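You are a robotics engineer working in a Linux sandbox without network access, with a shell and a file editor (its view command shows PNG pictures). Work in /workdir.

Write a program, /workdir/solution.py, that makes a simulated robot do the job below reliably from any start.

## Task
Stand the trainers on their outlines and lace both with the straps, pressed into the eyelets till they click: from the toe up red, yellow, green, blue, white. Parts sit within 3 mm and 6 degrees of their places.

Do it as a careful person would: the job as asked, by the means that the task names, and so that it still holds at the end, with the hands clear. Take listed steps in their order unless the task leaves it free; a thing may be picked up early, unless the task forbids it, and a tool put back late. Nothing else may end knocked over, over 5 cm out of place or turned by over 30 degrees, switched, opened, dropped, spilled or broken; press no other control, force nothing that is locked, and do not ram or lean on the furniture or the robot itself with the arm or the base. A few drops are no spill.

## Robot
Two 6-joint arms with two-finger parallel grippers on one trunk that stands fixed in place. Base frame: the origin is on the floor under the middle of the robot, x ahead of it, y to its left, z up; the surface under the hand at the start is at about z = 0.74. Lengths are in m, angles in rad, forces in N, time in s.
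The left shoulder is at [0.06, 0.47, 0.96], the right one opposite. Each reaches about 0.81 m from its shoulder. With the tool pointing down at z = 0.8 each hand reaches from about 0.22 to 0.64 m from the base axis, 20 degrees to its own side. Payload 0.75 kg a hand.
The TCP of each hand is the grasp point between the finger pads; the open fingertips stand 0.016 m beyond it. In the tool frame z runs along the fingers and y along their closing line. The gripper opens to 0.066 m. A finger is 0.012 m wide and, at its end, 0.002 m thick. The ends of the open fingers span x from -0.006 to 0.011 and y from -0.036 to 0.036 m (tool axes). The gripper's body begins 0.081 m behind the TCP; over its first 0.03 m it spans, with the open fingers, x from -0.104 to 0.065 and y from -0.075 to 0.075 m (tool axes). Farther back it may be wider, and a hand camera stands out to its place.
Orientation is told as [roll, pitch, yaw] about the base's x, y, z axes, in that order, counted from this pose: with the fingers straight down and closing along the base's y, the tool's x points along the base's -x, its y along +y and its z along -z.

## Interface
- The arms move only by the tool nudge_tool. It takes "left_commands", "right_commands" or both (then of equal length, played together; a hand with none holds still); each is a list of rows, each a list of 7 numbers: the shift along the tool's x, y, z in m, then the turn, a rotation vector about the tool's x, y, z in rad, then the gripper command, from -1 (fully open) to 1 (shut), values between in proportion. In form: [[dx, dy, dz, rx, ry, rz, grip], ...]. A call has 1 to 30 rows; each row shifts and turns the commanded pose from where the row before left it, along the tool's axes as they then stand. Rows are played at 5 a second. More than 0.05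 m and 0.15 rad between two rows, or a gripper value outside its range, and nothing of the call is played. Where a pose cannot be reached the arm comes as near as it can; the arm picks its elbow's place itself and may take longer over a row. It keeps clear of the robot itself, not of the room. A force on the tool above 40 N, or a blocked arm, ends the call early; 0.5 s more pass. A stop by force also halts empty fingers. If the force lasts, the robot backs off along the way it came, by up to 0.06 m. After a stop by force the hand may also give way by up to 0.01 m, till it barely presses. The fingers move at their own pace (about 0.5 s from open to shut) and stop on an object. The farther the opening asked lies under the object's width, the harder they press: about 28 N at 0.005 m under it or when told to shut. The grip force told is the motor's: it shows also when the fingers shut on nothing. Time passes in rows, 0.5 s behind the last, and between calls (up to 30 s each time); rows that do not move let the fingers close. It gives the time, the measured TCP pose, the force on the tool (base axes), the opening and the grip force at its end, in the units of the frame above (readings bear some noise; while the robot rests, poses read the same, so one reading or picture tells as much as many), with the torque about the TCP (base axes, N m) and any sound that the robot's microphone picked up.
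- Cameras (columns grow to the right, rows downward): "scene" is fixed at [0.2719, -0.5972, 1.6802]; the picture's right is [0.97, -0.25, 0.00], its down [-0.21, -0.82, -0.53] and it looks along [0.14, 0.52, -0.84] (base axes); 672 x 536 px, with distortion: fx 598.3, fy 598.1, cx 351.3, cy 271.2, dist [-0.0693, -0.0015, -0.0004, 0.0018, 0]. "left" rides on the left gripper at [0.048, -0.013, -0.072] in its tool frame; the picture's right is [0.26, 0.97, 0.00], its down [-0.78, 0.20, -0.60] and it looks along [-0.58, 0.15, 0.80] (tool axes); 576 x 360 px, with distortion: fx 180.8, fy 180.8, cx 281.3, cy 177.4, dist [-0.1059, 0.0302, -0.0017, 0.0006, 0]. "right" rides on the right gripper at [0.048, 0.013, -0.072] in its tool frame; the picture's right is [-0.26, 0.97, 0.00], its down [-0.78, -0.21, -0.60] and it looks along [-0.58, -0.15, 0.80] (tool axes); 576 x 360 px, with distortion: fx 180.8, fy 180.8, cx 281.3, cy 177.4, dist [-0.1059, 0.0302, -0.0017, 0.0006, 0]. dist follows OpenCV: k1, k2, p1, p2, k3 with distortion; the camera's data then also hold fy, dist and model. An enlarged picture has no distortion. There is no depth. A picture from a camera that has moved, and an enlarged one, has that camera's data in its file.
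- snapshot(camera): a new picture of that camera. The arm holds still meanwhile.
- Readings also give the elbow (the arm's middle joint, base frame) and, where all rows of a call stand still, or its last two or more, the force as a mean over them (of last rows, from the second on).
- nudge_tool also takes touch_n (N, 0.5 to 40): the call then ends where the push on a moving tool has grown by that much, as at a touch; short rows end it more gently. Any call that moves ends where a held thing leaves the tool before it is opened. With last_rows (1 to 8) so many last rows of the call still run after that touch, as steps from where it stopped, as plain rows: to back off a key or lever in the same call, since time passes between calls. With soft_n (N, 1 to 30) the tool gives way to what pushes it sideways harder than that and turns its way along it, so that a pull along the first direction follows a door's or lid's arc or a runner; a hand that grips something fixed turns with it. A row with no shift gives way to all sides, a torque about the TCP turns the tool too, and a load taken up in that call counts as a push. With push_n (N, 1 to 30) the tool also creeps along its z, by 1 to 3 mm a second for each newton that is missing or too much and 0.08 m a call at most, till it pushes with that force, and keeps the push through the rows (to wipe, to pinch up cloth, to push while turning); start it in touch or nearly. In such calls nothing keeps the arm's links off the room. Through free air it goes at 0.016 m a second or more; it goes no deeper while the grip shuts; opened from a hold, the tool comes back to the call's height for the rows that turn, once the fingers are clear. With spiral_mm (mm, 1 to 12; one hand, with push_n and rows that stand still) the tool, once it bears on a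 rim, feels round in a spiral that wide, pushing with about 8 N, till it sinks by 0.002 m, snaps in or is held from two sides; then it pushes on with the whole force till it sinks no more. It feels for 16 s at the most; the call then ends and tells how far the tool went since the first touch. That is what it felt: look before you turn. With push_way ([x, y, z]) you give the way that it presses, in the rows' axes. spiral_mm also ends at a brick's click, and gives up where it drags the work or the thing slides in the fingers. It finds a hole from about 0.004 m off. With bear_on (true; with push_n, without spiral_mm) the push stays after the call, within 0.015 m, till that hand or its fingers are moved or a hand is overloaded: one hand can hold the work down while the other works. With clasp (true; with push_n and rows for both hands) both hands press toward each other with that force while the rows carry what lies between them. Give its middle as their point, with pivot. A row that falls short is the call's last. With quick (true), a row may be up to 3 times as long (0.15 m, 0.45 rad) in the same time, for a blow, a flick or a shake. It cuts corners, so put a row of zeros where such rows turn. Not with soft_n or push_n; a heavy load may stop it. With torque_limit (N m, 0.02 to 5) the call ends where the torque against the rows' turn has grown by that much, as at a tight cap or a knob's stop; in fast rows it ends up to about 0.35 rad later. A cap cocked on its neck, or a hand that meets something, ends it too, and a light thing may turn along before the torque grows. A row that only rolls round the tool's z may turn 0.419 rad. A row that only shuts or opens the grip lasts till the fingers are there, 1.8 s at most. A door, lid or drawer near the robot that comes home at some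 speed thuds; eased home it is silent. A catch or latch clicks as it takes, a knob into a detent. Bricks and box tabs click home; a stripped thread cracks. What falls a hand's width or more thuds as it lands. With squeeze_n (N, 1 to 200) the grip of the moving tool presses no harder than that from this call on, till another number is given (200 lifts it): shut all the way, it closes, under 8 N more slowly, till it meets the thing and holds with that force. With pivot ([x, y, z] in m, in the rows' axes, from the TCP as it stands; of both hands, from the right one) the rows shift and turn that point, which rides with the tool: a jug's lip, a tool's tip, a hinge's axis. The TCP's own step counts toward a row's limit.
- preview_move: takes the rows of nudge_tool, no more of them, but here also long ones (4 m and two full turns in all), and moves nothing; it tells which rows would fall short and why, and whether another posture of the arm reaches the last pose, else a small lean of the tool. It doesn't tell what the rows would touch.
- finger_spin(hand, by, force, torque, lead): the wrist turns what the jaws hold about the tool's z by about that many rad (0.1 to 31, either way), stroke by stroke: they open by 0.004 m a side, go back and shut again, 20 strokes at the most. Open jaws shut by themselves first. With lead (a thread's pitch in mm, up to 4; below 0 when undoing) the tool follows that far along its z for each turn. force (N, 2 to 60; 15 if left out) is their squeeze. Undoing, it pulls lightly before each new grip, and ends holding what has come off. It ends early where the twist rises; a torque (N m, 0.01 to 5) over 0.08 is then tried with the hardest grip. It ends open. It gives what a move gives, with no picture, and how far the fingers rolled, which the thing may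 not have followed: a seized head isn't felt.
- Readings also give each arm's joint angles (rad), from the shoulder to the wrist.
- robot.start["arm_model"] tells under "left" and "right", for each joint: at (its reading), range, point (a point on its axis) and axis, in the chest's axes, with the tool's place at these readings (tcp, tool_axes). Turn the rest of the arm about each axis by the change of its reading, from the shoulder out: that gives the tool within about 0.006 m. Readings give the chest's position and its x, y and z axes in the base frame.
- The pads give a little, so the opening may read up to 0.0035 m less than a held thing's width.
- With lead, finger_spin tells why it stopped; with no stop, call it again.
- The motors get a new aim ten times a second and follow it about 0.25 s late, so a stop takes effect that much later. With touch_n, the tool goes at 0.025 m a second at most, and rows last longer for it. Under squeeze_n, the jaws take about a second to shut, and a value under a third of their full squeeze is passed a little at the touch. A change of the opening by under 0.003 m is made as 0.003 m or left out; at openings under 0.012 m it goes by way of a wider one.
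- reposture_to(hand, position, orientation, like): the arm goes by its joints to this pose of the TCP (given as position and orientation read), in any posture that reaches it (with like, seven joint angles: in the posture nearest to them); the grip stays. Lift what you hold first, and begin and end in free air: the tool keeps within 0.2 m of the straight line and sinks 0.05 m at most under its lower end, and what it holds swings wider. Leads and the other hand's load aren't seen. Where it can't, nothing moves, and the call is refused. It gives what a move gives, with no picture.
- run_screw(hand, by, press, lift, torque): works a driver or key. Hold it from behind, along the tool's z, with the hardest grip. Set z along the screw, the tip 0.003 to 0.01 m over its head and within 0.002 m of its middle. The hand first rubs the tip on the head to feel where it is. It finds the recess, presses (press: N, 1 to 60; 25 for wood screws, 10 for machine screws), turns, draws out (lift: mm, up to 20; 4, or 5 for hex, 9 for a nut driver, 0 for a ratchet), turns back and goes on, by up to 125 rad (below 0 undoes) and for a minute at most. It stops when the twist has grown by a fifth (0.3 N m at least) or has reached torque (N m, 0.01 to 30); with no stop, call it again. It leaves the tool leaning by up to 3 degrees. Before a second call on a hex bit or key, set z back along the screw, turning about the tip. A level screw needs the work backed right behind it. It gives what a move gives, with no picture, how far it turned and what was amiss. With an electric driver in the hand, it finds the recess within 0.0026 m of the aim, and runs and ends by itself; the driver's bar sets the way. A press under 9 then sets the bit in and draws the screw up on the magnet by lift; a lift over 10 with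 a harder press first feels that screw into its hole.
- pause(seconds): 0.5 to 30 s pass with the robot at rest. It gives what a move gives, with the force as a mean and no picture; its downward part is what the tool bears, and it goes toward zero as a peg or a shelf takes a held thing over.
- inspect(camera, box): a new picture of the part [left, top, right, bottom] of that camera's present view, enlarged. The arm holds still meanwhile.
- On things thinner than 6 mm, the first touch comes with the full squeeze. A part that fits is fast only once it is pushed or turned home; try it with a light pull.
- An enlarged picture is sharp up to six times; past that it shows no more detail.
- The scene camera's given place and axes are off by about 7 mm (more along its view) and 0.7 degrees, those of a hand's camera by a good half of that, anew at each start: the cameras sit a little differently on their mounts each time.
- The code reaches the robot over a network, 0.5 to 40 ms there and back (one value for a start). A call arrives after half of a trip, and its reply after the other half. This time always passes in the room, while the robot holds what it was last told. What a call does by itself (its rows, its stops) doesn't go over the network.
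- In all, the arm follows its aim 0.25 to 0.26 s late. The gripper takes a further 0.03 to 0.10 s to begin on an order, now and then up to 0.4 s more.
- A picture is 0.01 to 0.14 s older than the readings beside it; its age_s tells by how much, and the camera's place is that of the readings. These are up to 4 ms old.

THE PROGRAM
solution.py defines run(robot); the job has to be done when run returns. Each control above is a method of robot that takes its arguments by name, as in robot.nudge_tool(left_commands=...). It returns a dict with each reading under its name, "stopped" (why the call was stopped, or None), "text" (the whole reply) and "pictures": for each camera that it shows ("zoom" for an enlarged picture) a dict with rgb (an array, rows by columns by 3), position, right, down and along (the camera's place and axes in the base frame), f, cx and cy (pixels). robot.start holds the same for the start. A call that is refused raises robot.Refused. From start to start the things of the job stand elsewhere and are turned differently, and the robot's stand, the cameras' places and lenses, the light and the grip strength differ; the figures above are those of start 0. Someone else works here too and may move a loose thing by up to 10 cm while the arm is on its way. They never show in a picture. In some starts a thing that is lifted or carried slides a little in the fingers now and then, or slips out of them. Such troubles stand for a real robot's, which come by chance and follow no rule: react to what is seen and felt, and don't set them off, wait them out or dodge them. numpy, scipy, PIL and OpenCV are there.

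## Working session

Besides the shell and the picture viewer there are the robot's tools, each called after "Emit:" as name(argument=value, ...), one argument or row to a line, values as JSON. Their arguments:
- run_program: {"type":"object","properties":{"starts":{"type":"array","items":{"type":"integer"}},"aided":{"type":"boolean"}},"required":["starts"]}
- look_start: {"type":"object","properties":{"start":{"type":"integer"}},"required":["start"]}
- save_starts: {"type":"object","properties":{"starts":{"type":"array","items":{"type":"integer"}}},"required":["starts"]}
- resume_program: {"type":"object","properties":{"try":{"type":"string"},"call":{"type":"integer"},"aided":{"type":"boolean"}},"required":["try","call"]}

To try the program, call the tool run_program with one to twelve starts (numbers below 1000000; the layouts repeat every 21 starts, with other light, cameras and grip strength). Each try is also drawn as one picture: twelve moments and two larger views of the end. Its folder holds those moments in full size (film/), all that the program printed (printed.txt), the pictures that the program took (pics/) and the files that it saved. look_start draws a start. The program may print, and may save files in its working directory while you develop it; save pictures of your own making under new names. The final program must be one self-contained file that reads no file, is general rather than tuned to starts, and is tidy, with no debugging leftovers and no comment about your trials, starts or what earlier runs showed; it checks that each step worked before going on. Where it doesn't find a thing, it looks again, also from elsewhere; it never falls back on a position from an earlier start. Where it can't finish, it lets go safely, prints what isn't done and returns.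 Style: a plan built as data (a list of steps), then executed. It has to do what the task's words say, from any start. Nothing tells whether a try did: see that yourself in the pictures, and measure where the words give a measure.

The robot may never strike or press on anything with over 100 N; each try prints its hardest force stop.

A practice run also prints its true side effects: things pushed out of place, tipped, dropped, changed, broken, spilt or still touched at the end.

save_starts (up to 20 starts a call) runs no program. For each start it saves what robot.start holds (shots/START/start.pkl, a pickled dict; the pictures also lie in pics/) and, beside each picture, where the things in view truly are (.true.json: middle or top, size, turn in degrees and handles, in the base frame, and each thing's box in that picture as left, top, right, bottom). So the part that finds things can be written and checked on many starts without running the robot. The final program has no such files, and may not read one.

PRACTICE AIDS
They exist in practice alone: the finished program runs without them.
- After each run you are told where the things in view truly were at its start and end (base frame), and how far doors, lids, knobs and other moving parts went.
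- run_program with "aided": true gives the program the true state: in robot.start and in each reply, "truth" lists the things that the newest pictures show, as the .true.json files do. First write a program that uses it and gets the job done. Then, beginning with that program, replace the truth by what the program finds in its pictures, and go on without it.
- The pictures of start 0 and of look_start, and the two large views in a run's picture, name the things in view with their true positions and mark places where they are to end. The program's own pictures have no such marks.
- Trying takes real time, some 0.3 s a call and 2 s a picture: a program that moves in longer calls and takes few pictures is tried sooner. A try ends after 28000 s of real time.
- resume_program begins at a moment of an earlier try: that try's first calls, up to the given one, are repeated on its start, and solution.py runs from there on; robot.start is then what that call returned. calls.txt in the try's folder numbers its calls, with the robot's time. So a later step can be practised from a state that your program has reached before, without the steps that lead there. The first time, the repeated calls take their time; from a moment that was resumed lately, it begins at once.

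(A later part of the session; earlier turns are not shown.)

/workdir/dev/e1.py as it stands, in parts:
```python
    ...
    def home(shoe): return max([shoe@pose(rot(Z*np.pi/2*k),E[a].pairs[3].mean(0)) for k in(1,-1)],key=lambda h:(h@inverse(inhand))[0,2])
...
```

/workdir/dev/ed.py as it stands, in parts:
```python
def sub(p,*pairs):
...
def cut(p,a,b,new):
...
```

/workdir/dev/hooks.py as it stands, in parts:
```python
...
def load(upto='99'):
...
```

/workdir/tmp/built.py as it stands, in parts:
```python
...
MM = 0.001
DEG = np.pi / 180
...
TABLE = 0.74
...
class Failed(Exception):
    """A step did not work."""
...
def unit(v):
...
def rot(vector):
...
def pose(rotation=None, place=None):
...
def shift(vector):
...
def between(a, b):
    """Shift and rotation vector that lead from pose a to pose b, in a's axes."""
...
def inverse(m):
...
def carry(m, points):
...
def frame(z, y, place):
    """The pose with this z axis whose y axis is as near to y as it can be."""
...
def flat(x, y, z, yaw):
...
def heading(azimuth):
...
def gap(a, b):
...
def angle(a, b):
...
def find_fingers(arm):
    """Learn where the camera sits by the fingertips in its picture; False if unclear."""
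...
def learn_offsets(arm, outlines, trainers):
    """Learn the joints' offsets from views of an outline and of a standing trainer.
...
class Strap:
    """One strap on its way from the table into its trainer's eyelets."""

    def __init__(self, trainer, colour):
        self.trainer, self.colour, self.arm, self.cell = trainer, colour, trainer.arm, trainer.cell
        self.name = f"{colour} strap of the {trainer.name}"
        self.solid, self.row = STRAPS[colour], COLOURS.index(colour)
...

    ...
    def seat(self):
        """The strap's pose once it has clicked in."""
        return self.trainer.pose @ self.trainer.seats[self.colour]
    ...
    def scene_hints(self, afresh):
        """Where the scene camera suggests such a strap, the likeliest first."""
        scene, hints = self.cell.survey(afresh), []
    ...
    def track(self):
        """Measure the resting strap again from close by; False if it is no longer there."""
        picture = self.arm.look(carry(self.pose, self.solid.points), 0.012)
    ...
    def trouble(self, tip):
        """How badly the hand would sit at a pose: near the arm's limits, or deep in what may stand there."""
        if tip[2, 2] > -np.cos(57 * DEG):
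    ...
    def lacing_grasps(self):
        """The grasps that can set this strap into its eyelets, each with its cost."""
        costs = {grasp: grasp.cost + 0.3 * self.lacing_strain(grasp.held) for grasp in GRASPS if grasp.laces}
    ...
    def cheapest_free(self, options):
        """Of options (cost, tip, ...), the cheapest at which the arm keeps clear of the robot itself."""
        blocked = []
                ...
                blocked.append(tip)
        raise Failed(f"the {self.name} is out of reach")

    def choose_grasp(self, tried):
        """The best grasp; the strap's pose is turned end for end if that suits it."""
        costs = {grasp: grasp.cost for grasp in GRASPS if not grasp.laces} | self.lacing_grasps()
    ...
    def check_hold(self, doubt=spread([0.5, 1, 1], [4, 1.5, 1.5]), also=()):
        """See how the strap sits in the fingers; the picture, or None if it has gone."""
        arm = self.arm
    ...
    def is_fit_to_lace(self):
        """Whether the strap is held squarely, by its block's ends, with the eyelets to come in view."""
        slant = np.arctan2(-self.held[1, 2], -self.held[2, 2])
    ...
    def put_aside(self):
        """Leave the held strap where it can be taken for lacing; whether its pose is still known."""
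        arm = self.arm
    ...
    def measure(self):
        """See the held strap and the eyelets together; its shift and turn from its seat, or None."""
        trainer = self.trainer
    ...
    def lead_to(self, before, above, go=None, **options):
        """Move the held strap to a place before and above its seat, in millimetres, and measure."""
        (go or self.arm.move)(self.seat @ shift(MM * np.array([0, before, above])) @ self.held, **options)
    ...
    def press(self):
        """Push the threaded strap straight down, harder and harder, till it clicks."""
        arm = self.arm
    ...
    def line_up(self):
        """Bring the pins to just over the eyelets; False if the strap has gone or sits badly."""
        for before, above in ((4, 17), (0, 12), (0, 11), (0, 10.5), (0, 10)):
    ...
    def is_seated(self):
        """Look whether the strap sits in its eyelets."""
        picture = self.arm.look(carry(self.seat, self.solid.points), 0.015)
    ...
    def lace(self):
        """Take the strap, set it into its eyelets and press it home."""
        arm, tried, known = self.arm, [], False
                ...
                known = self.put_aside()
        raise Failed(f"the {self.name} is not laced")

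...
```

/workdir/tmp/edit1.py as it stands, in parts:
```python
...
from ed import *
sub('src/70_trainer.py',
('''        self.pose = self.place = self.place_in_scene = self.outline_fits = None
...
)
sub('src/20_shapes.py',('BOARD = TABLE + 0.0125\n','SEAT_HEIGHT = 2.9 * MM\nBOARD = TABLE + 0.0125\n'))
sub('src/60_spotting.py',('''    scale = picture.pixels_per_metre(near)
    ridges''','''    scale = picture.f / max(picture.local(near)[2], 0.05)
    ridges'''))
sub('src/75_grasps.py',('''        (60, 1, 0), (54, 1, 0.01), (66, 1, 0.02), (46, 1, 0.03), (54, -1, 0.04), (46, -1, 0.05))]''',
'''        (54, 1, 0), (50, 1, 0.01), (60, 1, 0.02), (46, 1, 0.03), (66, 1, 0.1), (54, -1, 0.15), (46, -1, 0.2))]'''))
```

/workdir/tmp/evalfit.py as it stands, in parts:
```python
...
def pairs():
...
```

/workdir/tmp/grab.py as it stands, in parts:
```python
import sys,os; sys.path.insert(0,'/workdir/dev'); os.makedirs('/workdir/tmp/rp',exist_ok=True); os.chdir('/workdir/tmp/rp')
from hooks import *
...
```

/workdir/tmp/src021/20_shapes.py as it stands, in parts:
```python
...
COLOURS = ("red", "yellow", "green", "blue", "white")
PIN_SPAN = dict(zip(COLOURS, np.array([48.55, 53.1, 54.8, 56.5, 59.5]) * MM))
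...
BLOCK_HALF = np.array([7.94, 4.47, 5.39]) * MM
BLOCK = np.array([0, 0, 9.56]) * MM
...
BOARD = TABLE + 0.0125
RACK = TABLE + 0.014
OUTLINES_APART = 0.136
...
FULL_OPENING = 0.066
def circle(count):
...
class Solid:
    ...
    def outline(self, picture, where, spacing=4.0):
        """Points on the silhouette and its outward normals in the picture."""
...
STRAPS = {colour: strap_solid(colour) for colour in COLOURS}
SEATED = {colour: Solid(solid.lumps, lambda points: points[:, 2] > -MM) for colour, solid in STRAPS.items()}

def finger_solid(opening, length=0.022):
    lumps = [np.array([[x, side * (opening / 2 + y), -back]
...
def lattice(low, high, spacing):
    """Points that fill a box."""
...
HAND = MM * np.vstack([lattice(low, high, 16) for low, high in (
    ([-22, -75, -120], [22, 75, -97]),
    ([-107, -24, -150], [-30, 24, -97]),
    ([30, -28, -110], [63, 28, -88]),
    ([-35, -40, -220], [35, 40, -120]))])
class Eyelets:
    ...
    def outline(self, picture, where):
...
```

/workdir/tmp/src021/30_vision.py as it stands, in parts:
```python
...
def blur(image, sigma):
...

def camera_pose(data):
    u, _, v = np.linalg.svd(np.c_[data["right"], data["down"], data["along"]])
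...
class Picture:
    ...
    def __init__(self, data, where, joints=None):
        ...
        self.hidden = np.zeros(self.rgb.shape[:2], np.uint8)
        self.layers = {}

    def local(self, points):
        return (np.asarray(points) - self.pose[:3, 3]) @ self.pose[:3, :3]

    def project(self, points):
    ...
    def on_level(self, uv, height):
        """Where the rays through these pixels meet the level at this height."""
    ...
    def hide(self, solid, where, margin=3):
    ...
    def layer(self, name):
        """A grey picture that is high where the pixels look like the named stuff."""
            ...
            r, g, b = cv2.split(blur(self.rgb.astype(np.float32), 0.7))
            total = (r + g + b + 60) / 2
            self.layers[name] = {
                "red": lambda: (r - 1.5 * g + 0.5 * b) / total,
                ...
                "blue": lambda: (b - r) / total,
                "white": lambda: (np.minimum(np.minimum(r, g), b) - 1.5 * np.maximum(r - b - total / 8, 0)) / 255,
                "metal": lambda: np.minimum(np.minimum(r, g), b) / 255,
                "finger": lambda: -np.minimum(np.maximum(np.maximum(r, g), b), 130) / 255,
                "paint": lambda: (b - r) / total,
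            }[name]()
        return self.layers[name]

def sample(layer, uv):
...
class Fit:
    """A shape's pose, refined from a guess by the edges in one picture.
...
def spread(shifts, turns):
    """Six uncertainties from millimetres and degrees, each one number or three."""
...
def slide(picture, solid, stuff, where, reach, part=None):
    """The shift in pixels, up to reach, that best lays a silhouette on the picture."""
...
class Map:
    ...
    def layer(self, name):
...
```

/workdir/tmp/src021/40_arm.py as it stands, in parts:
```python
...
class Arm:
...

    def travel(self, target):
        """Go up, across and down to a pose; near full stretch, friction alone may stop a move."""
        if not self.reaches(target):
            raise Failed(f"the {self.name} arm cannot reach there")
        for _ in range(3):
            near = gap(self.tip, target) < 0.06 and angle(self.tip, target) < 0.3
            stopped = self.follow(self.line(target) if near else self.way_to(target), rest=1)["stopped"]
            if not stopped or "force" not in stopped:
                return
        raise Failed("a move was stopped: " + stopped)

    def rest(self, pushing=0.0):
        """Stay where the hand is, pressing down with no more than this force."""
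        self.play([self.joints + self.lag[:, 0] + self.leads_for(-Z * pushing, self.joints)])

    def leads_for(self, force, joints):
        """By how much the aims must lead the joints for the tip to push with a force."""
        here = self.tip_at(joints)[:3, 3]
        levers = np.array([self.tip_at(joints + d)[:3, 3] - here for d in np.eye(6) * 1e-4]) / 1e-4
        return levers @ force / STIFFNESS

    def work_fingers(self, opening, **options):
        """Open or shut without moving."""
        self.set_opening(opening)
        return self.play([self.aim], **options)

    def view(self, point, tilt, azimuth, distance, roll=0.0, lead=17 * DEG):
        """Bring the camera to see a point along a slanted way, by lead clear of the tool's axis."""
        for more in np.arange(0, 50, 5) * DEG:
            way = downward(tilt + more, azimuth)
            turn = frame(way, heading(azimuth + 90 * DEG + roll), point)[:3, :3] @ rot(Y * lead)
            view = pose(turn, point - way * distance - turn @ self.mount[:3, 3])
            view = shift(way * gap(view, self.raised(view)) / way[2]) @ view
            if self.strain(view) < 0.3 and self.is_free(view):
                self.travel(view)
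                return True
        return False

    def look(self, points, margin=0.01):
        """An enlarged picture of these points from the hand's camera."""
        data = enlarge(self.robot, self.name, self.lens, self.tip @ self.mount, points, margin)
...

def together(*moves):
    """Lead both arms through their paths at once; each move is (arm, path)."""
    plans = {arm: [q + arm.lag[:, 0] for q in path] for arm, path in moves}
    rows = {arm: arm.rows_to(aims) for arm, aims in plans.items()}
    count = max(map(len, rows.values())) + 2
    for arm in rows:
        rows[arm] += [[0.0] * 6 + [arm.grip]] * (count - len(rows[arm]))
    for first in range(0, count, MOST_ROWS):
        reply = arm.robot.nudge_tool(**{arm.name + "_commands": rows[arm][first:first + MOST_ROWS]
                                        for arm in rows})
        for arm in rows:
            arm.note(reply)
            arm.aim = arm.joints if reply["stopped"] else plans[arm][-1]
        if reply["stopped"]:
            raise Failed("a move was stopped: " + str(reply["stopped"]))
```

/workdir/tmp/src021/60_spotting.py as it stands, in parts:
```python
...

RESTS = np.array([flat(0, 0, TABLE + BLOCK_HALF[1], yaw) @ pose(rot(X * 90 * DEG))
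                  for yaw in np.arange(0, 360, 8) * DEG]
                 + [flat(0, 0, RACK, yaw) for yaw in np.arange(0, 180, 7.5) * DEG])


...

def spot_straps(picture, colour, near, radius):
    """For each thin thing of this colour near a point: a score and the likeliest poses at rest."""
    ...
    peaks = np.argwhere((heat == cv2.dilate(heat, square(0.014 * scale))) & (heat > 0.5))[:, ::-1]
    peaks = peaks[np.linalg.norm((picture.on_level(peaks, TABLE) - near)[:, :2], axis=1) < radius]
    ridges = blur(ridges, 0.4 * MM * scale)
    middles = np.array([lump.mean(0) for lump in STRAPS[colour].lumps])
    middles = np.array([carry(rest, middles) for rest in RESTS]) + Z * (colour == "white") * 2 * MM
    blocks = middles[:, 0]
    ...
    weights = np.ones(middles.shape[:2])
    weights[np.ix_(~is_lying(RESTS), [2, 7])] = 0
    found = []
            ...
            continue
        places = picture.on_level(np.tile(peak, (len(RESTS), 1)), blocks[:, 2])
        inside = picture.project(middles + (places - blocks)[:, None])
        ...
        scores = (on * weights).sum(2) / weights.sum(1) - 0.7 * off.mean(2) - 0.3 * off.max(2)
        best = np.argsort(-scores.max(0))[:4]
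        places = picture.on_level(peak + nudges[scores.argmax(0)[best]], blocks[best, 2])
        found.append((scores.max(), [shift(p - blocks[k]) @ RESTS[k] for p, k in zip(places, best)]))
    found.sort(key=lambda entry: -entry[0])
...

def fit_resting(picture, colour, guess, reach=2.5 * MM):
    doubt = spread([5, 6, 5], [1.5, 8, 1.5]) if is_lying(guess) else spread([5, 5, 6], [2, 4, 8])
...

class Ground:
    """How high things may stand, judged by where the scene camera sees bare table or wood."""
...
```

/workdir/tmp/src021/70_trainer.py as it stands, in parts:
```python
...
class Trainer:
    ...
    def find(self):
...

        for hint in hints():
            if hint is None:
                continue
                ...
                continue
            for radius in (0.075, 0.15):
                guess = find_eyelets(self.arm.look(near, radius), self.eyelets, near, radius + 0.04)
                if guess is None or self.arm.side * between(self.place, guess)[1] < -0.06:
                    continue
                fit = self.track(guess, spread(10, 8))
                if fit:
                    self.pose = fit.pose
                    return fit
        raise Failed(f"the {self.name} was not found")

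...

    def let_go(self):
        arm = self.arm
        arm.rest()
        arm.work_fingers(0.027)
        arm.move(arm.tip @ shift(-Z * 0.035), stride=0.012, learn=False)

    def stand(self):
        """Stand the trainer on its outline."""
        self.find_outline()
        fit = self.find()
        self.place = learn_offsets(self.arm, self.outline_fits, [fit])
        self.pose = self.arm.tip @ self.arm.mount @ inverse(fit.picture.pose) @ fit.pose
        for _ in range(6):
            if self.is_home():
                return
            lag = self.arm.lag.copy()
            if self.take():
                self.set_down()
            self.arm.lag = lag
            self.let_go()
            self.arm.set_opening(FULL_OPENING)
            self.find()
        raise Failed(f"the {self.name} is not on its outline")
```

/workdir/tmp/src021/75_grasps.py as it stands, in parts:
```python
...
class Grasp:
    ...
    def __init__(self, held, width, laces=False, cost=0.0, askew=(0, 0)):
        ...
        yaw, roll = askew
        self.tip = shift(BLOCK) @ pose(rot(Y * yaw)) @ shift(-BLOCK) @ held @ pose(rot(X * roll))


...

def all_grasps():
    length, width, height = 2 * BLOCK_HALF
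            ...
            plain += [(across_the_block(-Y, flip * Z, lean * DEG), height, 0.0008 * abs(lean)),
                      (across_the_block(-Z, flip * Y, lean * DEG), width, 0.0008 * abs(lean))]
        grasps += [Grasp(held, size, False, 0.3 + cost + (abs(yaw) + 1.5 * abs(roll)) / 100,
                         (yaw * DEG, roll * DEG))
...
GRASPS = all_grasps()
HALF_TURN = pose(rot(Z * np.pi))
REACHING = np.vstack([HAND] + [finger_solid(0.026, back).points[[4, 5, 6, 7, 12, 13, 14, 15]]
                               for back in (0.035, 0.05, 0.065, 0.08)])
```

```bash
cd /workdir; cat > tmp/p1.py <<'EOF'
import sys; sys.path.insert(0,'/workdir/dev')
from ed import *
sub('src/30_vision.py',
("""        self.layers = {}

    def local""","""        self.layers = {}
        self.evens_out_light = True

    def local"""),
("""            total = (r + g + b + 60) / 2
            self.layers[name] = {""","""            light = (r + g + b + 60) / 2
            total = light if self.evens_out_light else 200
            self.layers[name] = {"""),
("np.maximum(r - b - total / 8, 0)) / 255","np.maximum(r - b - light / 8, 0)) / 255"),
("""                "paint": lambda: (b - r) / total,
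""","""                "paint": lambda: (b - r) / total,
                "wood": lambda: is_wood(*(np.log(blur(c, 1.3) + 10) for c in (r, g, b))),
"""),
("""def camera_pose(data):""","""def is_wood(r, g, b):
    \"\"\"1 where the logarithms of the channels have the hue of wood, else 0.\"\"\"
    return np.float32((abs(r - b - 0.8) < 0.4) & (abs(g - (r + b) / 2 - 0.06) < 0.1))


def camera_pose(data):"""))

cut('src/40_arm.py','    def travel(self, target):','    def leads_for(','''    def travel(self, target):
        """Go up, across and down to a pose; near full stretch, friction alone may stop a move."""
        if not self.reaches(target):
            raise Failed(f"the {self.name} arm cannot reach there")
        for _ in range(5):
            start = self.tip
            away = (target - start)[:3, 3]
            near = angle(start, target) < 0.3 and (np.linalg.norm(away) < 0.06 or np.hypot(*away[:2]) < 0.015)
            stopped = self.follow(self.line(target) if near else self.way_to(target), rest=1)["stopped"]
            if not stopped or "force" not in stopped:
                return
            if gap(start, self.tip) < 2 * MM:
                break
        raise Failed("a move was stopped: " + stopped)

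    def ease(self, way, stride):
        """Move by a shift while in touch with something; how far the tip has come along it."""
        start = self.tip
        self.follow(self.line(shift(way) @ start, stride), rest=1, learn=False)
        return unit(way) @ (self.tip - start)[:3, 3]

    def rest(self, pushing=0.0):
        """Stay where the hand is, pressing down with no more than this force."""
        self.play([self.joints + self.lag[:, 0] + self.leads_for(-Z * pushing, self.joints)])

    def release(self, pushing=0.0):
        """Open the fingers a little and draw them back."""
        self.rest(pushing)
        self.work_fingers(max(self.opening, 0.012) + 0.009)
        self.ease(-0.025 * self.tip[:3, 2], 0.008)

    def let_go(self):
        """Lower whatever the fingers hold till it rests, and release it."""
        if self.grip == 1:
            for _ in range(25 if self.opening > MM else 0):
                if self.ease(-0.012 * Z, 0.006) < 0.004:
                    break
            self.release()

''')
cut('src/40_arm.py','def together(*moves):',None,'''def together(*moves):
    """Lead both arms through their paths at once; each move is (arm, path)."""
    plans = {arm: [q + arm.lag[:, 0] for q in path] for arm, path in moves}
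    rows = {arm: arm.rows_to(aims) for arm, aims in plans.items()}
    count = max(map(len, rows.values())) + 2
    for arm in rows:
        rows[arm] += [[0.0] * 6 + [arm.grip]] * (count - len(rows[arm]))
    for first in range(0, count, MOST_ROWS):
        reply = arm.robot.nudge_tool(**{arm.name + "_commands": rows[arm][first:first + MOST_ROWS]
                                        for arm in rows})
        for arm in rows:
            arm.note(reply)
            arm.aim = arm.joints if reply["stopped"] else plans[arm][-1]
        if reply["stopped"]:
            return


''')

sub('src/60_spotting.py',
("""RESTS = np.array([flat(0, 0, TABLE + BLOCK_HALF[1], yaw) @ pose(rot(X * 90 * DEG))
                  for yaw in np.arange(0, 360, 8) * DEG]
                 + [flat(0, 0, RACK, yaw) for yaw in np.arange(0, 180, 7.5) * DEG])
""","""def at_rest(height, rolls, pitches, yaws):
    \"\"\"Poses of a strap whose block is at a height, for all these angles in degrees.\"\"\"
    return [flat(0, 0, height, yaw * DEG) @ pose(rot(Y * pitch * DEG) @ rot(X * roll * DEG)) @ shift(-BLOCK)
            for roll in rolls for pitch in pitches for yaw in yaws]


LYING = pose(rot(X * 90 * DEG), Z * (TABLE + BLOCK_HALF[1]))
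RESTS = np.array(at_rest(LYING[2, 3], [90], [0], range(0, 360, 8))
                 + at_rest(RACK + BLOCK[2], [0], [0], np.arange(0, 180, 7.5)))
FALLEN = np.array([*RESTS, *at_rest(BOARD + BLOCK_HALF[1], [90], [0], range(0, 360, 8)),
                   *at_rest(TABLE + BLOCK_HALF[2], [180], [0], range(0, 180, 8))])
TUMBLED = np.array([rest for height in (0.035, 0.06, 0.085, 0.11) for rest in at_rest(
    TABLE + height, (0, 45, 90, 135, 180), (-25, 0, 25), range(0, 360, 15))])
"""),
("def spot_straps(picture, colour, near, radius):","def spot_straps(picture, colour, near, radius, rests):"),
("picture.on_level(peaks, TABLE) - near","picture.on_level(peaks, near[2]) - near"),
("for rest in RESTS]) + Z","for rest in rests]) + Z"),
("weights[np.ix_(~is_lying(RESTS), [2, 7])] = 0","weights[np.ix_(rests[:, 2, 2] > 0.9, [2, 7])] = 0"),
("np.tile(peak, (len(RESTS), 1))","np.tile(peak, (len(rests), 1))"),
("best = np.argsort(-scores.max(0))[:4]","best = np.argsort(-scores.max(0))[:4 + len(rests) // 100]"),
("@ RESTS[k] for p","@ rests[k] for p"))
cut('src/60_spotting.py','def fit_resting(','class Ground:','''def fit_resting(picture, colour, guesses, askew):
    """The best fit from these guesses; unless it may be askew, a strap lies flat or stands upright."""
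    def doubt(guess):
        if askew:
            return spread(7, [15, 8, 8])
        return spread([5, 10, 5], [1.5, 8, 1.5]) if is_lying(guess) else spread([5, 5, 6], [2, 4, 8])

    return max((Fit(picture, STRAPS[colour], colour, guess, doubt(guess), 2.5 * MM) for guess in guesses),
               key=lambda fit: fit.support)


def fit_held(picture, colour, guess, doubt):
    """Fit a strap that the fingers hold; if that is unclear, start from nearby too."""
    best = Fit(picture, STRAPS[colour], colour, guess, doubt, 2 * MM)
    starts = [(shift(picture.pose[:3, 1] * sign * off * MM) @ guess, doubt, 1.2 * MM)
              for off in (1.5, 3, 4.5, 6) for sign in (1, -1)]
    starts += [(turned(guess, Y * pitch * DEG), 4 * doubt, 7 * MM) for pitch in (0, 20, -20, 40, -40)]
    for start in starts:
        if best.support < 0.7:
            best = max(best, Fit(picture, STRAPS[colour], colour, *start), key=lambda fit: fit.support)
    return best


def has_ends(picture, colour, strap):
    """Whether what looks like a strap ends at its heads, as a streak of light does not."""
    heads, beyond = (
        sample(picture.layer(colour), picture.project(carry(strap, np.array(
            [X * end * (PIN_SPAN[colour] / 2 + more) + lattice([-MM, -MM, MM], [MM, MM, 3 * MM], MM)
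             for end in (-1, 1)])))).mean(1) for more in (0, 8 * MM))
    return abs(heads - beyond).max() > 0.04


class Kerbs:
    """The edges of the racks and the board near a point, from a picture taken over it."""

    def __init__(self, picture, point):
        self.low = point[:2] - 0.05
        top, foot = (Map(picture, self.low, self.low + 0.1, height, MM).layer("wood") for height in (RACK, TABLE))
        wood = cv2.morphologyEx(np.uint8(np.minimum(top, foot) > 0.5), cv2.MORPH_OPEN, square(5))
        inside, outside = (np.minimum(cv2.distanceTransform(mask, cv2.DIST_L2, 3), 50) for mask in (wood, 1 - wood))
        self.depths = (inside - outside) * MM

    def inside(self, points):
        """How far within the wood's edge these points are, seen from above."""
        return sample(self.depths, ((points[:, :2] - self.low) / MM)[None])[0]

    def intrusion(self, points):
        return np.minimum(self.inside(points), RACK - points[:, 2]).max()


''')
sub('src/20_shapes.py',("""def finger_solid(""",'''def turned(strap, vector):
    """A strap's pose after a turn about its block."""
    return strap @ pose(rot(vector), BLOCK) @ shift(-BLOCK)


def finger_solid('''))

sub('src/70_trainer.py',
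("""            for radius in (0.075, 0.15):
                guess = find_eyelets(self.arm.look(near, radius), self.eyelets, near, radius + 0.04)
                if guess is None or self.arm.side * between(self.place, guess)[1] < -0.06:
                    continue
                fit = self.track(guess, spread(10, 8))
                if fit:
""","""            for guess in guesses(near):
                is_own = guess is not None and self.arm.side * between(self.place, guess)[1] > -0.06
                fit = self.track(guess, spread(10, 8)) if is_own else None
                if fit:
"""),
("""        for hint in hints():
""","""        def guesses(near):
            if self.laced:
                yield self.pose
            for radius in (0.075, 0.15):
                yield find_eyelets(self.arm.look(near, radius), self.eyelets, near, radius + 0.04)

        for hint in hints():
"""))
cut('src/70_trainer.py','    def let_go(self):',None,'''    def let_go(self):
        arm = self.arm
        arm.rest()
        arm.work_fingers(0.027)
        arm.ease(-0.035 * arm.tip[:3, 2], 0.012)

    def measure(self):
        """Find the outline and the trainer, and calibrate the arm by both."""
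        self.find_outline()
        fit = self.find()
        self.place = learn_offsets(self.arm, self.outline_fits, [fit])
        self.pose = self.arm.tip @ self.arm.mount @ inverse(fit.picture.pose) @ fit.pose

    def stand(self):
        """Stand the trainer on its outline."""
        for _ in range(4):
            self.arm.set_opening(FULL_OPENING)
            self.find()
            if self.is_home():
                return
            lag = self.arm.lag.copy()
            if self.take():
                self.set_down()
            self.arm.lag = lag
            self.let_go()
        raise Failed(f"the {self.name} is not on its outline")


''')

sub('src/75_grasps.py',
("""        self.tip = shift(BLOCK) @ pose(rot(Y * yaw)) @ shift(-BLOCK) @ held @ pose(rot(X * roll))
""","""        self.tip = turned(np.eye(4), Y * yaw) @ held @ pose(rot(X * roll))
"""),
("""def all_grasps():""",'''def by_the_band(end, flip, lean):
    """Pinch the band of a lying strap between the block and a head."""
    slope = rot(Y * end * 12 * DEG)
    return frame(slope @ [np.sin(lean), -np.cos(lean), 0], flip * slope[:, 2],
                 MM * np.array([15 * end, 4.95 * abs(np.sin(lean)) - 4.07, 5.5]))


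def all_grasps():'''),
("""                      (across_the_block(-Z, flip * Y, lean * DEG), width, 0.0008 * abs(lean))]
""","""                      (across_the_block(-Z, flip * Y, lean * DEG), width, 0.0008 * abs(lean)),
                      (across_the_block(Z, flip * Y, lean * DEG), width, 0.0008 * abs(lean))]
        plain += [(by_the_band(end, flip, lean * DEG), 3.4 * MM, 0.15 + 0.002 * abs(lean))
                  for end in (1, -1) for lean in (0, -12, 12)]
"""),
("""HALF_TURN =""","""FORKS = [Grasp(frame(-Z, flip * Y, Z * 2.2 * MM), 2 * BLOCK_HALF[1]) for flip in (1, -1)]
HALF_TURN ="""),
("""REACHING = np.vstack([HAND] + [finger_solid(0.026, back).points[[4, 5, 6, 7, 12, 13, 14, 15]]
                               for back in (0.035, 0.05, 0.065, 0.08)])""",
"""PLAY = 0.01


def finger_corners(opening, backs):
    \"\"\"The corners of both fingers at these distances behind their ends.\"\"\"
    return np.vstack([lump[4:] for back in backs for lump in finger_solid(opening, back).lumps])


REACHING = np.vstack([HAND, finger_corners(0.026, (0.035, 0.05, 0.065, 0.08))])
FINGER_ENDS = {width: finger_corners(width + PLAY, (0, 0.005, 0.01, 0.016, 0.024, 0.035))
               for width in {grasp.width for grasp in GRASPS}}"""))
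EOF
python tmp/p1.py; tail -c 300 src/75_grasps.py | cat -A | tail -5
cat > src/80_strap.py <<'EOF'
# ------------------------------------------------------------------ straps

class Strap:
    """One strap on its way from the table into its trainer's eyelets."""

    def __init__(self, trainer, colour):
        self.trainer, self.colour, self.arm, self.cell = trainer, colour, trainer.arm, trainer.cell
        self.name = f"{colour} strap of the {trainer.name}"
        self.solid, self.row = STRAPS[colour], COLOURS.index(colour)
        self.pose = self.held = self.width = self.kerbs = self.lever_way = None
        self.across = OUTLINES_APART / 2
        self.fallen, self.jams, self.tried = False, 0, []
        self.eyelets_seen = self.eyelets_missing = False

    @property
    def seat(self):
        """The strap's pose once it has clicked in."""
        return self.trainer.pose @ self.trainer.seats[self.colour]

    @property
    def askew(self):
        """Whether it may rest in any attitude."""
        return self.fallen or self.jams > 0

    # Finding it

    def is_fair_game(self, strap):
        """Whether a place is within this arm's share of the table; only what fell can be on the board."""
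        x, y, _ = between(self.trainer.place, strap)[:3] * [1, self.arm.side, 1]
        on_board = abs(x) < 0.17 and y < 0.06
        return y > -self.across and x < 0.24 and (self.fallen or not on_board)

    def scene_hints(self, afresh):
        """Where the scene camera suggests such a strap, the likeliest first."""
        scene, hints = self.cell.survey(afresh), []
        near = carry(self.trainer.place_in_scene, [-0.05, self.arm.side * 0.17, TABLE - BOARD])
        for score, guesses in spot_straps(scene, self.colour, near, 0.45, FALLEN if self.fallen else RESTS):
            strap = inverse(self.trainer.to_scene) @ guesses[0]
            if self.is_fair_game(strap) and len(hints) < 10:
                score += fit_resting(scene, self.colour, guesses[:3], False).support
                score += 0.2 * self.cell.ground.surrounds(guesses[0][:3, 3])
                outward = self.arm.side * between(self.trainer.place, strap)[1]
                hints.append((score + 3 * min(outward, 0.04), strap[:3, 3]))
        return [place for _, place in sorted(hints, key=lambda hint: -hint[0])]

    def places_to_look(self):
        """Where it last was, where the scene camera suggests, and then all round."""
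        if self.pose is None:
            yield from self.scene_hints(False)[:1]
        else:
            yield np.r_[self.pose[:2, 3], TABLE]
        yield from self.scene_hints(True)[:3]
        for x, y in ((0.12, 0.18), (0.08, 0.35), (-0.07, 0.33), (-0.07, 0.17), (-0.24, 0.33),
                     (-0.24, 0.15), (-0.25, -0.03)):
            yield carry(self.trainer.place, [x, self.arm.side * y, TABLE - BOARD])

    def confirm(self, picture, guesses):
        """Take a closer look at what may be the strap; True if it is."""
        if self.jams and gap(guesses[0], self.pose) < 0.03:
            guesses = guesses + [turned(self.pose, -X * roll * DEG) for roll in (0, 12, 25)]
        fit = fit_resting(picture, self.colour, guesses, self.askew)
        if fit.support < 0.4:
            return False
        picture = self.arm.look(fit.pose[:3, 3], 0.05)
        fit = fit_resting(picture, self.colour, [fit.pose], self.askew)
        if fit.support < 0.6 or fit.count < 60 or not has_ends(picture, self.colour, fit.pose):
            return False
        self.pose, self.kerbs = fit.pose, Kerbs(picture, fit.pose[:3, 3])
        return True

    def seek_near(self, place, rests):
        """Look down on a place; True if the strap is there or thereabouts."""
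        away = place - self.arm.shoulder
        if not self.arm.view(place, 10 * DEG, np.arctan2(away[1], away[0]), 0.2, lead=10 * DEG):
            return False
        for radius in (0.05, 0.14):
            picture = self.arm.look(place, radius)
            for _, guesses in spot_straps(picture, self.colour, place, radius + 0.04, rests)[:4]:
                if self.is_fair_game(guesses[0]) and self.confirm(picture, guesses):
                    return True
        return False

    def find(self):
        """Find the strap, on this arm's half of the table if it is there."""
        for across in (self.across, 0.18):
            self.across = across
            for place in self.places_to_look():
                if self.seek_near(place, FALLEN if self.askew else RESTS):
                    return
        raise Failed(f"the {self.name} was not found")

    def track(self):
        """Measure the resting strap again from close by; False if it is no longer there."""
        picture = self.arm.look(carry(self.pose, self.solid.points), 0.012)
        block = carry(self.pose, BLOCK)
        moved = picture.project(block) + slide(picture, self.solid, self.colour, self.pose, 0.009)[0]
        guess = shift(picture.on_level([moved], block[2])[0] - block) @ self.pose
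        fit = fit_resting(picture, self.colour, [guess], self.askew)
        if fit.support < 0.5:
            return False
        self.pose = fit.pose
        return True

    # Taking it

    def trouble(self, tip):
        """How badly the hand would sit at a pose: near the arm's limits, or deep in what may stand there."""
        if tip[2, 2] > -np.cos(57 * DEG):
            return np.inf
        strain = self.arm.strain(tip) + self.arm.strain(tip @ shift(-Z * 0.045))
        if strain == np.inf:
            return strain
        points = carry(self.trainer.to_scene @ tip, REACHING)
        room = points[:, 2] - TABLE - self.cell.ground.height(points)
        return 0.15 * strain + 10 * np.maximum(0.008 - room, 0).sum()

    def lacing_strain(self, held):
        return sum(self.arm.strain(shift(Z * height) @ self.seat @ held) for height in (0, 0.03))

    def lacing_grasps(self):
        """The grasps that can set this strap into its eyelets, each with its cost."""
        costs = {grasp: grasp.cost + 0.3 * self.lacing_strain(grasp.held) for grasp in GRASPS if grasp.laces}
        return {grasp: cost for grasp, cost in costs.items() if cost < np.inf}

    def cheapest_free(self, options):
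        """Of options (cost, tip, ...), the cheapest at which the arm keeps clear of the robot itself."""
        blocked = []
        for option in sorted((option for option in options if option[0] < np.inf), key=lambda option: option[0]):
            tip = option[1]
            if len(blocked) < 40 and not any(gap(tip, other) < 0.02 and angle(tip, other) < 0.25 for other in blocked):
                if self.arm.is_free(tip @ shift(-Z * 0.045), shift(-Z * 0.003) @ tip):
                    return option
                blocked.append(tip)
        raise Failed(f"the {self.name} is out of reach")

    def choose_grasp(self):
        """The best grasp; the strap's pose is turned end for end if that suits it."""
        def option(strap, grasp, cost):
            tip = strap @ grasp.tip
            cost += self.trouble(tip)
            if cost < np.inf:
                cost += 0.2 * sum(gap(grasp.tip, other.tip) < 0.01 and angle(grasp.tip, other.tip) < 25 * DEG
                                  for other in self.tried)
                if self.kerbs and strap[2, 3] < TABLE + 0.011:
                    cost += 200 * max(self.kerbs.intrusion(carry(tip, FINGER_ENDS[grasp.width])) + 2.5 * MM, 0)
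            return cost, tip, strap, grasp

        costs = {grasp: grasp.cost for grasp in GRASPS if not grasp.laces} | self.lacing_grasps()
        _, _, self.pose, grasp = self.cheapest_free(
            option(strap, *entry) for strap in (self.pose, self.pose @ HALF_TURN) for entry in costs.items())
        return grasp

    def pinch(self, grasp):
        """Close in on the strap and shut the fingers on it; False if that did not work."""
        arm = self.arm
        arm.set_opening(grasp.width + PLAY)
        for back, go in ((0.045, arm.travel), (0.024, arm.move), (0.013, arm.move), (0.009, arm.move)):
            target = self.pose @ grasp.tip @ shift(-Z * back)
            if not arm.reaches(target):
                return False
            go(target)
            if not self.track():
                return False
            if back < 0.02 and np.hypot(*between(self.pose @ grasp.tip, arm.tip)[:2]) < 1.6 * MM:
                break
        target = shift(-Z * MM) @ self.pose @ grasp.tip @ shift(Z * 0.5 * MM)
        arm.follow(arm.line(target, 0.004), rest=1, learn=False)
        arm.work_fingers(0)
        self.held, self.width = grasp.held, arm.opening
        return -3 * MM < arm.opening - grasp.width < 1.5 * MM and self.is_held()

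    def is_held(self):
        return self.arm.grip == 1 and self.arm.opening > max(0.5 * self.width, MM)

    def check_hold(self, doubt=spread([0.5, 1, 1], [4, 1.5, 1.5]), also=()):
        """See how the strap sits in the fingers; the picture, or None if it has gone."""
        arm = self.arm
        self.pose = arm.tip @ inverse(self.held)
        if not self.is_held():
            self.fallen = True
            return None
        picture = arm.look(np.vstack([carry(self.pose, self.solid.points), *also]), 0.008)
        picture.evens_out_light = False
        fit = fit_held(picture, self.colour, self.pose, doubt)
        if fit.support > 0.4:
            self.pose = fit.pose
            self.held = inverse(self.pose) @ arm.tip
        picture.hide(self.solid, self.pose)
        return picture

    def lift(self):
        """Pull gently upward for as long as the strap comes along; False if it is jammed or has gone."""
        for _ in range(5):
            rise = self.arm.ease(Z * min(0.03 + 0.003 * self.jams, 0.045), 0.008)
            if rise < 0.004 or not self.is_held():
                break
            if rise > 0.02:
                return self.check_hold(spread([1, 2, 2], [8, 3, 3])) is not None
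        self.fallen |= not self.is_held()
        self.jams += self.pose[2, 3] > RACK - 0.006 and self.is_fair_game(self.pose)
        return False

    def take(self):
        """Pinch the strap and lift it; False if that did not work."""
        grasp = self.choose_grasp()
        self.tried.append(grasp)
        return self.pinch(grasp) and self.lift()

    def work_loose(self):
        """Lever a strap whose pins are jammed in the rack a little way over, and try to lift it."""
        def option(strap, grasp):
            rolls = np.linspace(0, min(16 * DEG, 55 * DEG + np.arcsin(strap[2, 1])), 9)
            cost = sum(self.trouble(turned(strap, -X * roll) @ grasp.tip) for roll in rolls[::4])
            if self.lever_way is None:
                ahead = carry(strap, lattice([-0.03, 0.008, 0], [0.03, 0.03, 0], 0.004))
                cost -= 3 * (self.kerbs.inside(ahead) > 0).mean()
            elif self.lever_way @ strap[:3, 1] < 0:
                cost = np.inf
            return cost, strap @ grasp.tip, strap, grasp, rolls

        _, _, self.pose, grasp, rolls = self.cheapest_free(
            option(strap, grasp) for strap in (self.pose, self.pose @ HALF_TURN) for grasp in FORKS)
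        if not self.pinch(grasp):
            return False
        if self.jams > 1:
            self.lever_way = self.pose[:3, 1]
            self.lever(rolls[1:])
        return self.lift()

    def lever(self, rolls):
        """Roll the hand and push the block sideways, within the arm's limit, till the strap gives a little."""
        arm = self.arm
        held = inverse(self.pose) @ arm.tip
        arm.follow([arm.joints_for(turned(self.pose, -X * roll) @ held) for roll in rolls], rest=1, learn=False)
        way, aim, start, force = unit(self.pose[:3, :3] @ [0, 1, -0.15]), arm.aim, arm.tip, 8.0
        for _ in range(10):
            if arm.play([aim + arm.leads_for(way * force, arm.joints)] * 2)["stopped"]:
                force *= 0.8
            else:
                arm.note(arm.robot.pause(seconds=0.5 + force / 8))
                force = min(force + np.clip(0.6 * (35 - np.linalg.norm(arm.force)), -6, 7), 36)
            if gap(arm.tip, start) > 0.006 or not self.is_held():
                break
        arm.rest()

    def ways_to_lay(self, place, yaw):
        """Poses in which the held strap can be left, each with a toll: on its side, or about to keel over."""
        turns = [(toll, flat(*place, yaw) @ pose(rot(X * roll * DEG)) @ end)
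                 for roll, toll in ((90, 0), (55, 0.3), (125, 0.3), (30, 0.4)) for end in (np.eye(4), HALF_TURN)]
        anyhow = frame(-Z, heading(yaw), place) @ inverse(self.held)
        for toll, strap in turns + [(2.0, anyhow)]:
            lowest = min(carry(strap, self.solid.points)[:, 2].min(), (strap @ self.held)[2, 3])
            yield toll, shift(Z * (TABLE - lowest)) @ strap

    def places_aside(self):
        """Ways to leave the held strap on bare table, where it can be taken for lacing."""
        grasps = self.lacing_grasps()
        for x, y in lattice([-0.28, 0.03], [-0.02, 0.24], 0.036):
            place = carry(self.trainer.place, [x, self.arm.side * y, 0]) * [1, 1, 0]
            around = carry(self.trainer.to_scene, place + np.vstack([circle(12) * r for r in (0.015, 0.03, 0.045)]))
            clutter = 30 * self.cell.ground.height(around).mean()
            for yaw in np.arange(0, 360, 20) * DEG if clutter < 0.5 else ():
                lying = flat(*place, yaw) @ LYING
                cost = clutter + 0.1 * np.hypot(x + 0.1, y - 0.13) + min(
                    cost + self.trouble(end @ grasp.tip)
                    for grasp, cost in grasps.items() for end in (lying, lying @ HALF_TURN))
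                for toll, strap in self.ways_to_lay(place, yaw) if cost < np.inf else ():
                    yield cost + toll + self.trouble(strap @ self.held), strap @ self.held, strap

    def put_aside(self):
        """Leave the held strap where it can be taken for lacing; whether its pose is still known."""
        arm = self.arm
        _, _, strap = self.cheapest_free(self.places_aside())
        arm.travel(shift(Z * 0.02) @ strap @ self.held)
        self.jams, self.tried, self.kerbs, self.lever_way = 0, [], None, None
        if self.check_hold() is None:
            return False
        arm.follow(arm.line(shift(-Z * MM) @ strap @ self.held, 0.005), rest=1, learn=False)
        self.pose = arm.tip @ inverse(self.held)
        self.pose[2, 3] = strap[2, 3]
        self.fallen = strap[2, 2] < -0.1
        arm.release()
        return abs(strap[2, 1]) > 0.98 and abs(strap[2, 0]) < 0.03

    # Lacing it

    def is_fit_to_lace(self):
        """Whether the strap is held squarely, by its block's ends, with the eyelets to come in view."""
        slant = np.arctan2(-self.held[1, 2], -self.held[2, 2])
        return (38 * DEG < slant < 69 * DEG and abs(self.held[0, 1]) > np.cos(10 * DEG)
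                and self.lacing_strain(self.held) < np.inf)

    def measure(self):
        """See the held strap and the eyelets together; its shift and turn from its seat, or None."""
        trainer = self.trainer
        picture = self.check_hold(also=carry(trainer.pose, trainer.eyelets.pairs[self.row:self.row + 3]))
        if picture is None:
            return None
        fit = trainer.fit(picture, trainer.pose, spread(4, 0.7))
        self.eyelets_seen = fit.support > 0.55 and fit.count > 20
        if self.eyelets_seen:
            trainer.pose, self.eyelets_missing = fit.pose, False
        return between(self.seat, self.pose)

    def lead_to(self, before, above, go=None, **options):
        """Move the held strap to a place before and above its seat, in millimetres, and measure."""
        (go or self.arm.move)(self.seat @ shift(MM * np.array([0, before, above])) @ self.held, **options)
        return self.measure()

    def line_up(self):
        """Bring the pins to just over the eyelets; False if the strap has gone or sits badly."""
        for before, above in ((4, 17), (0, 12), (0, 11), (0, 10.5), (0, 10)):
            off = self.lead_to(before, above, stride=0.004)
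            if off is None or self.eyelets_missing or not self.is_fit_to_lace():
                return False
            if np.hypot(*off[:2]) < 1.3 * MM and abs(off[5]) < 1.5 * DEG:
                break
        return True

    def has_clicked(self):
        return self.arm.sounds[-1:] == ["snap"]

    def press(self, hardest):
        """Push the threaded strap straight down, harder and harder, till it clicks."""
        arm = self.arm
        aim, start, leads = arm.aim, arm.tip, arm.leads_for(-Z, arm.joints)
        for force in range(4, hardest + 1, 4):
            if self.has_clicked() or gap(arm.tip, start) > 5 * MM:
                break
            if arm.play([aim + force * leads] * 2)["stopped"]:
                break
        arm.rest()

    def is_fast(self):
        """Try the strap that has clicked with a light pull, and ease off again if it stays in."""
        rise = self.arm.ease(Z * 0.008, 0.004)
        off = self.measure()
        if not self.has_clicked() or (off is not None and self.eyelets_seen and off[2] > 3 * MM):
            return False
        self.arm.ease(-Z * (max(rise, 0) + MM), 0.004)
        return True

    def thread(self):
        """Lower the pins into the eyelets, press, and let go once the strap is fast."""
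        arm = self.arm
        self.eyelets_missing = True
        if self.lead_to(12, 26, arm.travel) is None:
            return False
        for hardest in (16, 20, 24, 24, 28):
            arm.sounds.clear()
            off = self.lead_to(0, -1.5, stride=0.003, learn=False) if self.line_up() else None
            if off is None:
                return False
            threaded = np.hypot(*off[:2]) < 2.6 * MM and off[2] < 4 * MM and abs(off[3]) < 8 * DEG
            self.press(hardest if threaded else 0)
            if self.has_clicked() and self.is_fast():
                arm.release()
                self.fallen = not self.has_clicked()
                return not self.fallen
            arm.ease(Z * 0.012, 0.005)
        return False

    def lace(self):
        """Take the strap, set it into its eyelets and press it home."""
        known = False
        for _ in range(14):
            if not known:
                self.find()
            taken = self.work_loose() if self.jams and self.pose[2, 2] > 0.72 else self.take()
            if taken and self.is_fit_to_lace() and self.thread():
                self.trainer.laced.append(self.colour)
                return
            known = taken and self.is_held() and self.put_aside()
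            if self.arm.grip == 1:
                self.arm.release()
            if self.eyelets_missing:
                self.trainer.stand()
                self.eyelets_missing = known = False
        raise Failed(f"the {self.name} is not laced")

    def is_seated(self):
        """Look whether the strap sits in its eyelets."""
        picture = self.arm.look(carry(self.seat, self.solid.points), 0.015)
        picture.evens_out_light = False
        fit = Fit(picture, SEATED[self.colour], self.colour, self.seat, spread(3, 4), 2 * MM)
        off = between(self.seat, fit.pose)
        return fit.support > 0.25 and np.linalg.norm(off[:3]) < 6 * MM and np.linalg.norm(off[3:]) < 14 * DEG


EOF
cat > src/90_main.py <<'EOF'
# ----------------------------------------------------------------- the job

class Cell:
    """The robot and what it knows of the table; its public methods are the steps of the plan."""

    def __init__(self, robot):
        self.robot = robot
        self.arms = {name: Arm(robot, name) for name in SIDES}
        self.trainers = {"left": Trainer(self, self.arms["right"]),
                         "right": Trainer(self, self.arms["left"])}
        self.straps = {(side, colour): Strap(self.trainers[side], colour) for side in SIDES for colour in COLOURS}
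        self.scene = self.board = self.ground = None

    def park(self, but=None):
        """Draw the arms back from the table."""
        for _ in range(5):
            moves = [(arm, arm.way_to(arm.parked)) for arm in self.arms.values()
                     if arm is not but and gap(arm.tip, arm.parked) > 0.05]
            if not moves:
                return
            together(*moves)
        raise Failed("an arm could not be drawn back")

    def survey(self, afresh=True):
        """Look the table over with the scene camera."""
        if afresh or self.scene is None:
            self.park()
            scene = survey(self.robot)
            if self.board is None:
                self.board = spot_board(scene)
            if self.board is None:
                raise Failed("the board was not seen")
            self.scene, self.ground = scene, Ground(scene, self.board)
        return self.scene

    def calibrate(self):
        """Learn where the hands' cameras sit."""
        for y in (0.3, 0.15, 0.36, 0.22):
            unknown = [arm for arm in self.arms.values() if not arm.calibrated]
            for arm in unknown:
                arm.set_opening(FULL_OPENING)
            if unknown:
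                together(*[(arm, arm.way_to(frame(-Z, Y, [0.25, arm.side * y, 0.95]))) for arm in unknown])
            for arm in unknown:
                arm.calibrated = find_fingers(arm)
        if not all(arm.calibrated for arm in self.arms.values()):
            raise Failed("the fingertips were not seen")

    def trainer(self, side):
        """A trainer, with the other arm out of the way."""
        self.park(but=self.trainers[side].arm)
        return self.trainers[side]

    def measure(self, side):
        self.trainer(side).measure()

    def stand(self, side):
        self.trainer(side).stand()

    def lace(self, side, colour):
        if colour not in self.trainer(side).laced:
            self.straps[side, colour].lace()

    def inspect(self, side):
        """Look whether a trainer is still on its outline with all its straps in."""
        trainer = self.trainer(side)
        trainer.arm.set_opening(FULL_OPENING)
        if not trainer.arm.view(carry(trainer.pose, trainer.middle), 25 * DEG, 0, 0.15):
            raise Failed(f"the {trainer.name} cannot be viewed")
        missing = [colour for colour in COLOURS if not self.straps[side, colour].is_seated()]
        if missing:
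            raise Failed(f"not seen in the eyelets of the {trainer.name}: " + ", ".join(missing))
        if not trainer.is_home():
            raise Failed(f"the {trainer.name} has left its outline")


SIDES = ("left", "right")
PLAN = [
    ("calibrate",),
    ("survey",),
    *[(action, side) for side in SIDES for action in ("measure", "stand")],
    ("survey",),
    *[("lace", side, colour) for colour in COLOURS for side in SIDES],
    *[("inspect", side) for side in SIDES],
]
ATTEMPTS = 3


def attempt(action, *arguments):
    """Call an action; None if it has worked, else what went wrong."""
    try:
        action(*arguments)
    except Exception as error:
        return str(error) or type(error).__name__
    return None


def carry_out(cell, action, *arguments):
    """Do one step of the plan, letting go after each failure; None if it has worked, else what went wrong."""
    for _ in range(ATTEMPTS):
        problem = attempt(getattr(cell, action), *arguments)
        if problem is None:
            break
        for arm in cell.arms.values():
            attempt(arm.let_go)
    return problem


def run(robot):
    cell, given_up = Cell(robot), set()
    for task in PLAN:
        concerned = set(task[1:2] or SIDES)
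        problem = "an earlier step failed" if concerned <= given_up else carry_out(cell, *task)
        if problem:
            given_up |= concerned
            print("Not done:", " ".join(task), "-", problem)
    problem = carry_out(cell, "park")
    if problem:
        print("Not done: park -", problem)
    elif not given_up:
        print("Both trainers stand on their outlines and are laced.")
EOF
python - <<'EOF'
import sys; sys.path.insert(0,'/workdir/dev')
from hooks import *
S=load(); print(len(S.GRASPS),S.RESTS.shape,S.TUMBLED.shape,S.FINGER_ENDS.keys(), S.RESTS[0],S.LYING)
EOF
```

```text
$
$
REACHING = np.vstack([HAND, finger_corners(0.026, (0.035, 0.05, 0.065, 0.08))])$
FINGER_ENDS = {width: finger_corners(width + PLAY, (0, 0.005, 0.01, 0.016, 0.024, 0.035))$
               for width in {grasp.width for grasp in GRASPS}}$
799 (69, 4, 4) (1440, 4, 4) dict_keys([np.float64(0.015880000000000002), np.float64(0.01078), 0.0034, np.float64(0.00894)]) [[ 1.      0.      0.      0.    ]
 [ 0.      0.     -1.      0.0096]
 [ 0.      1.      0.      0.7445]
 [ 0.      0.      0.      1.    ]] [[ 1.      0.      0.      0.    ]
 [ 0.      0.     -1.      0.    ]
 [ 0.      1.      0.      0.7445]
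 [ 0.      0.      0.      1.    ]]
```

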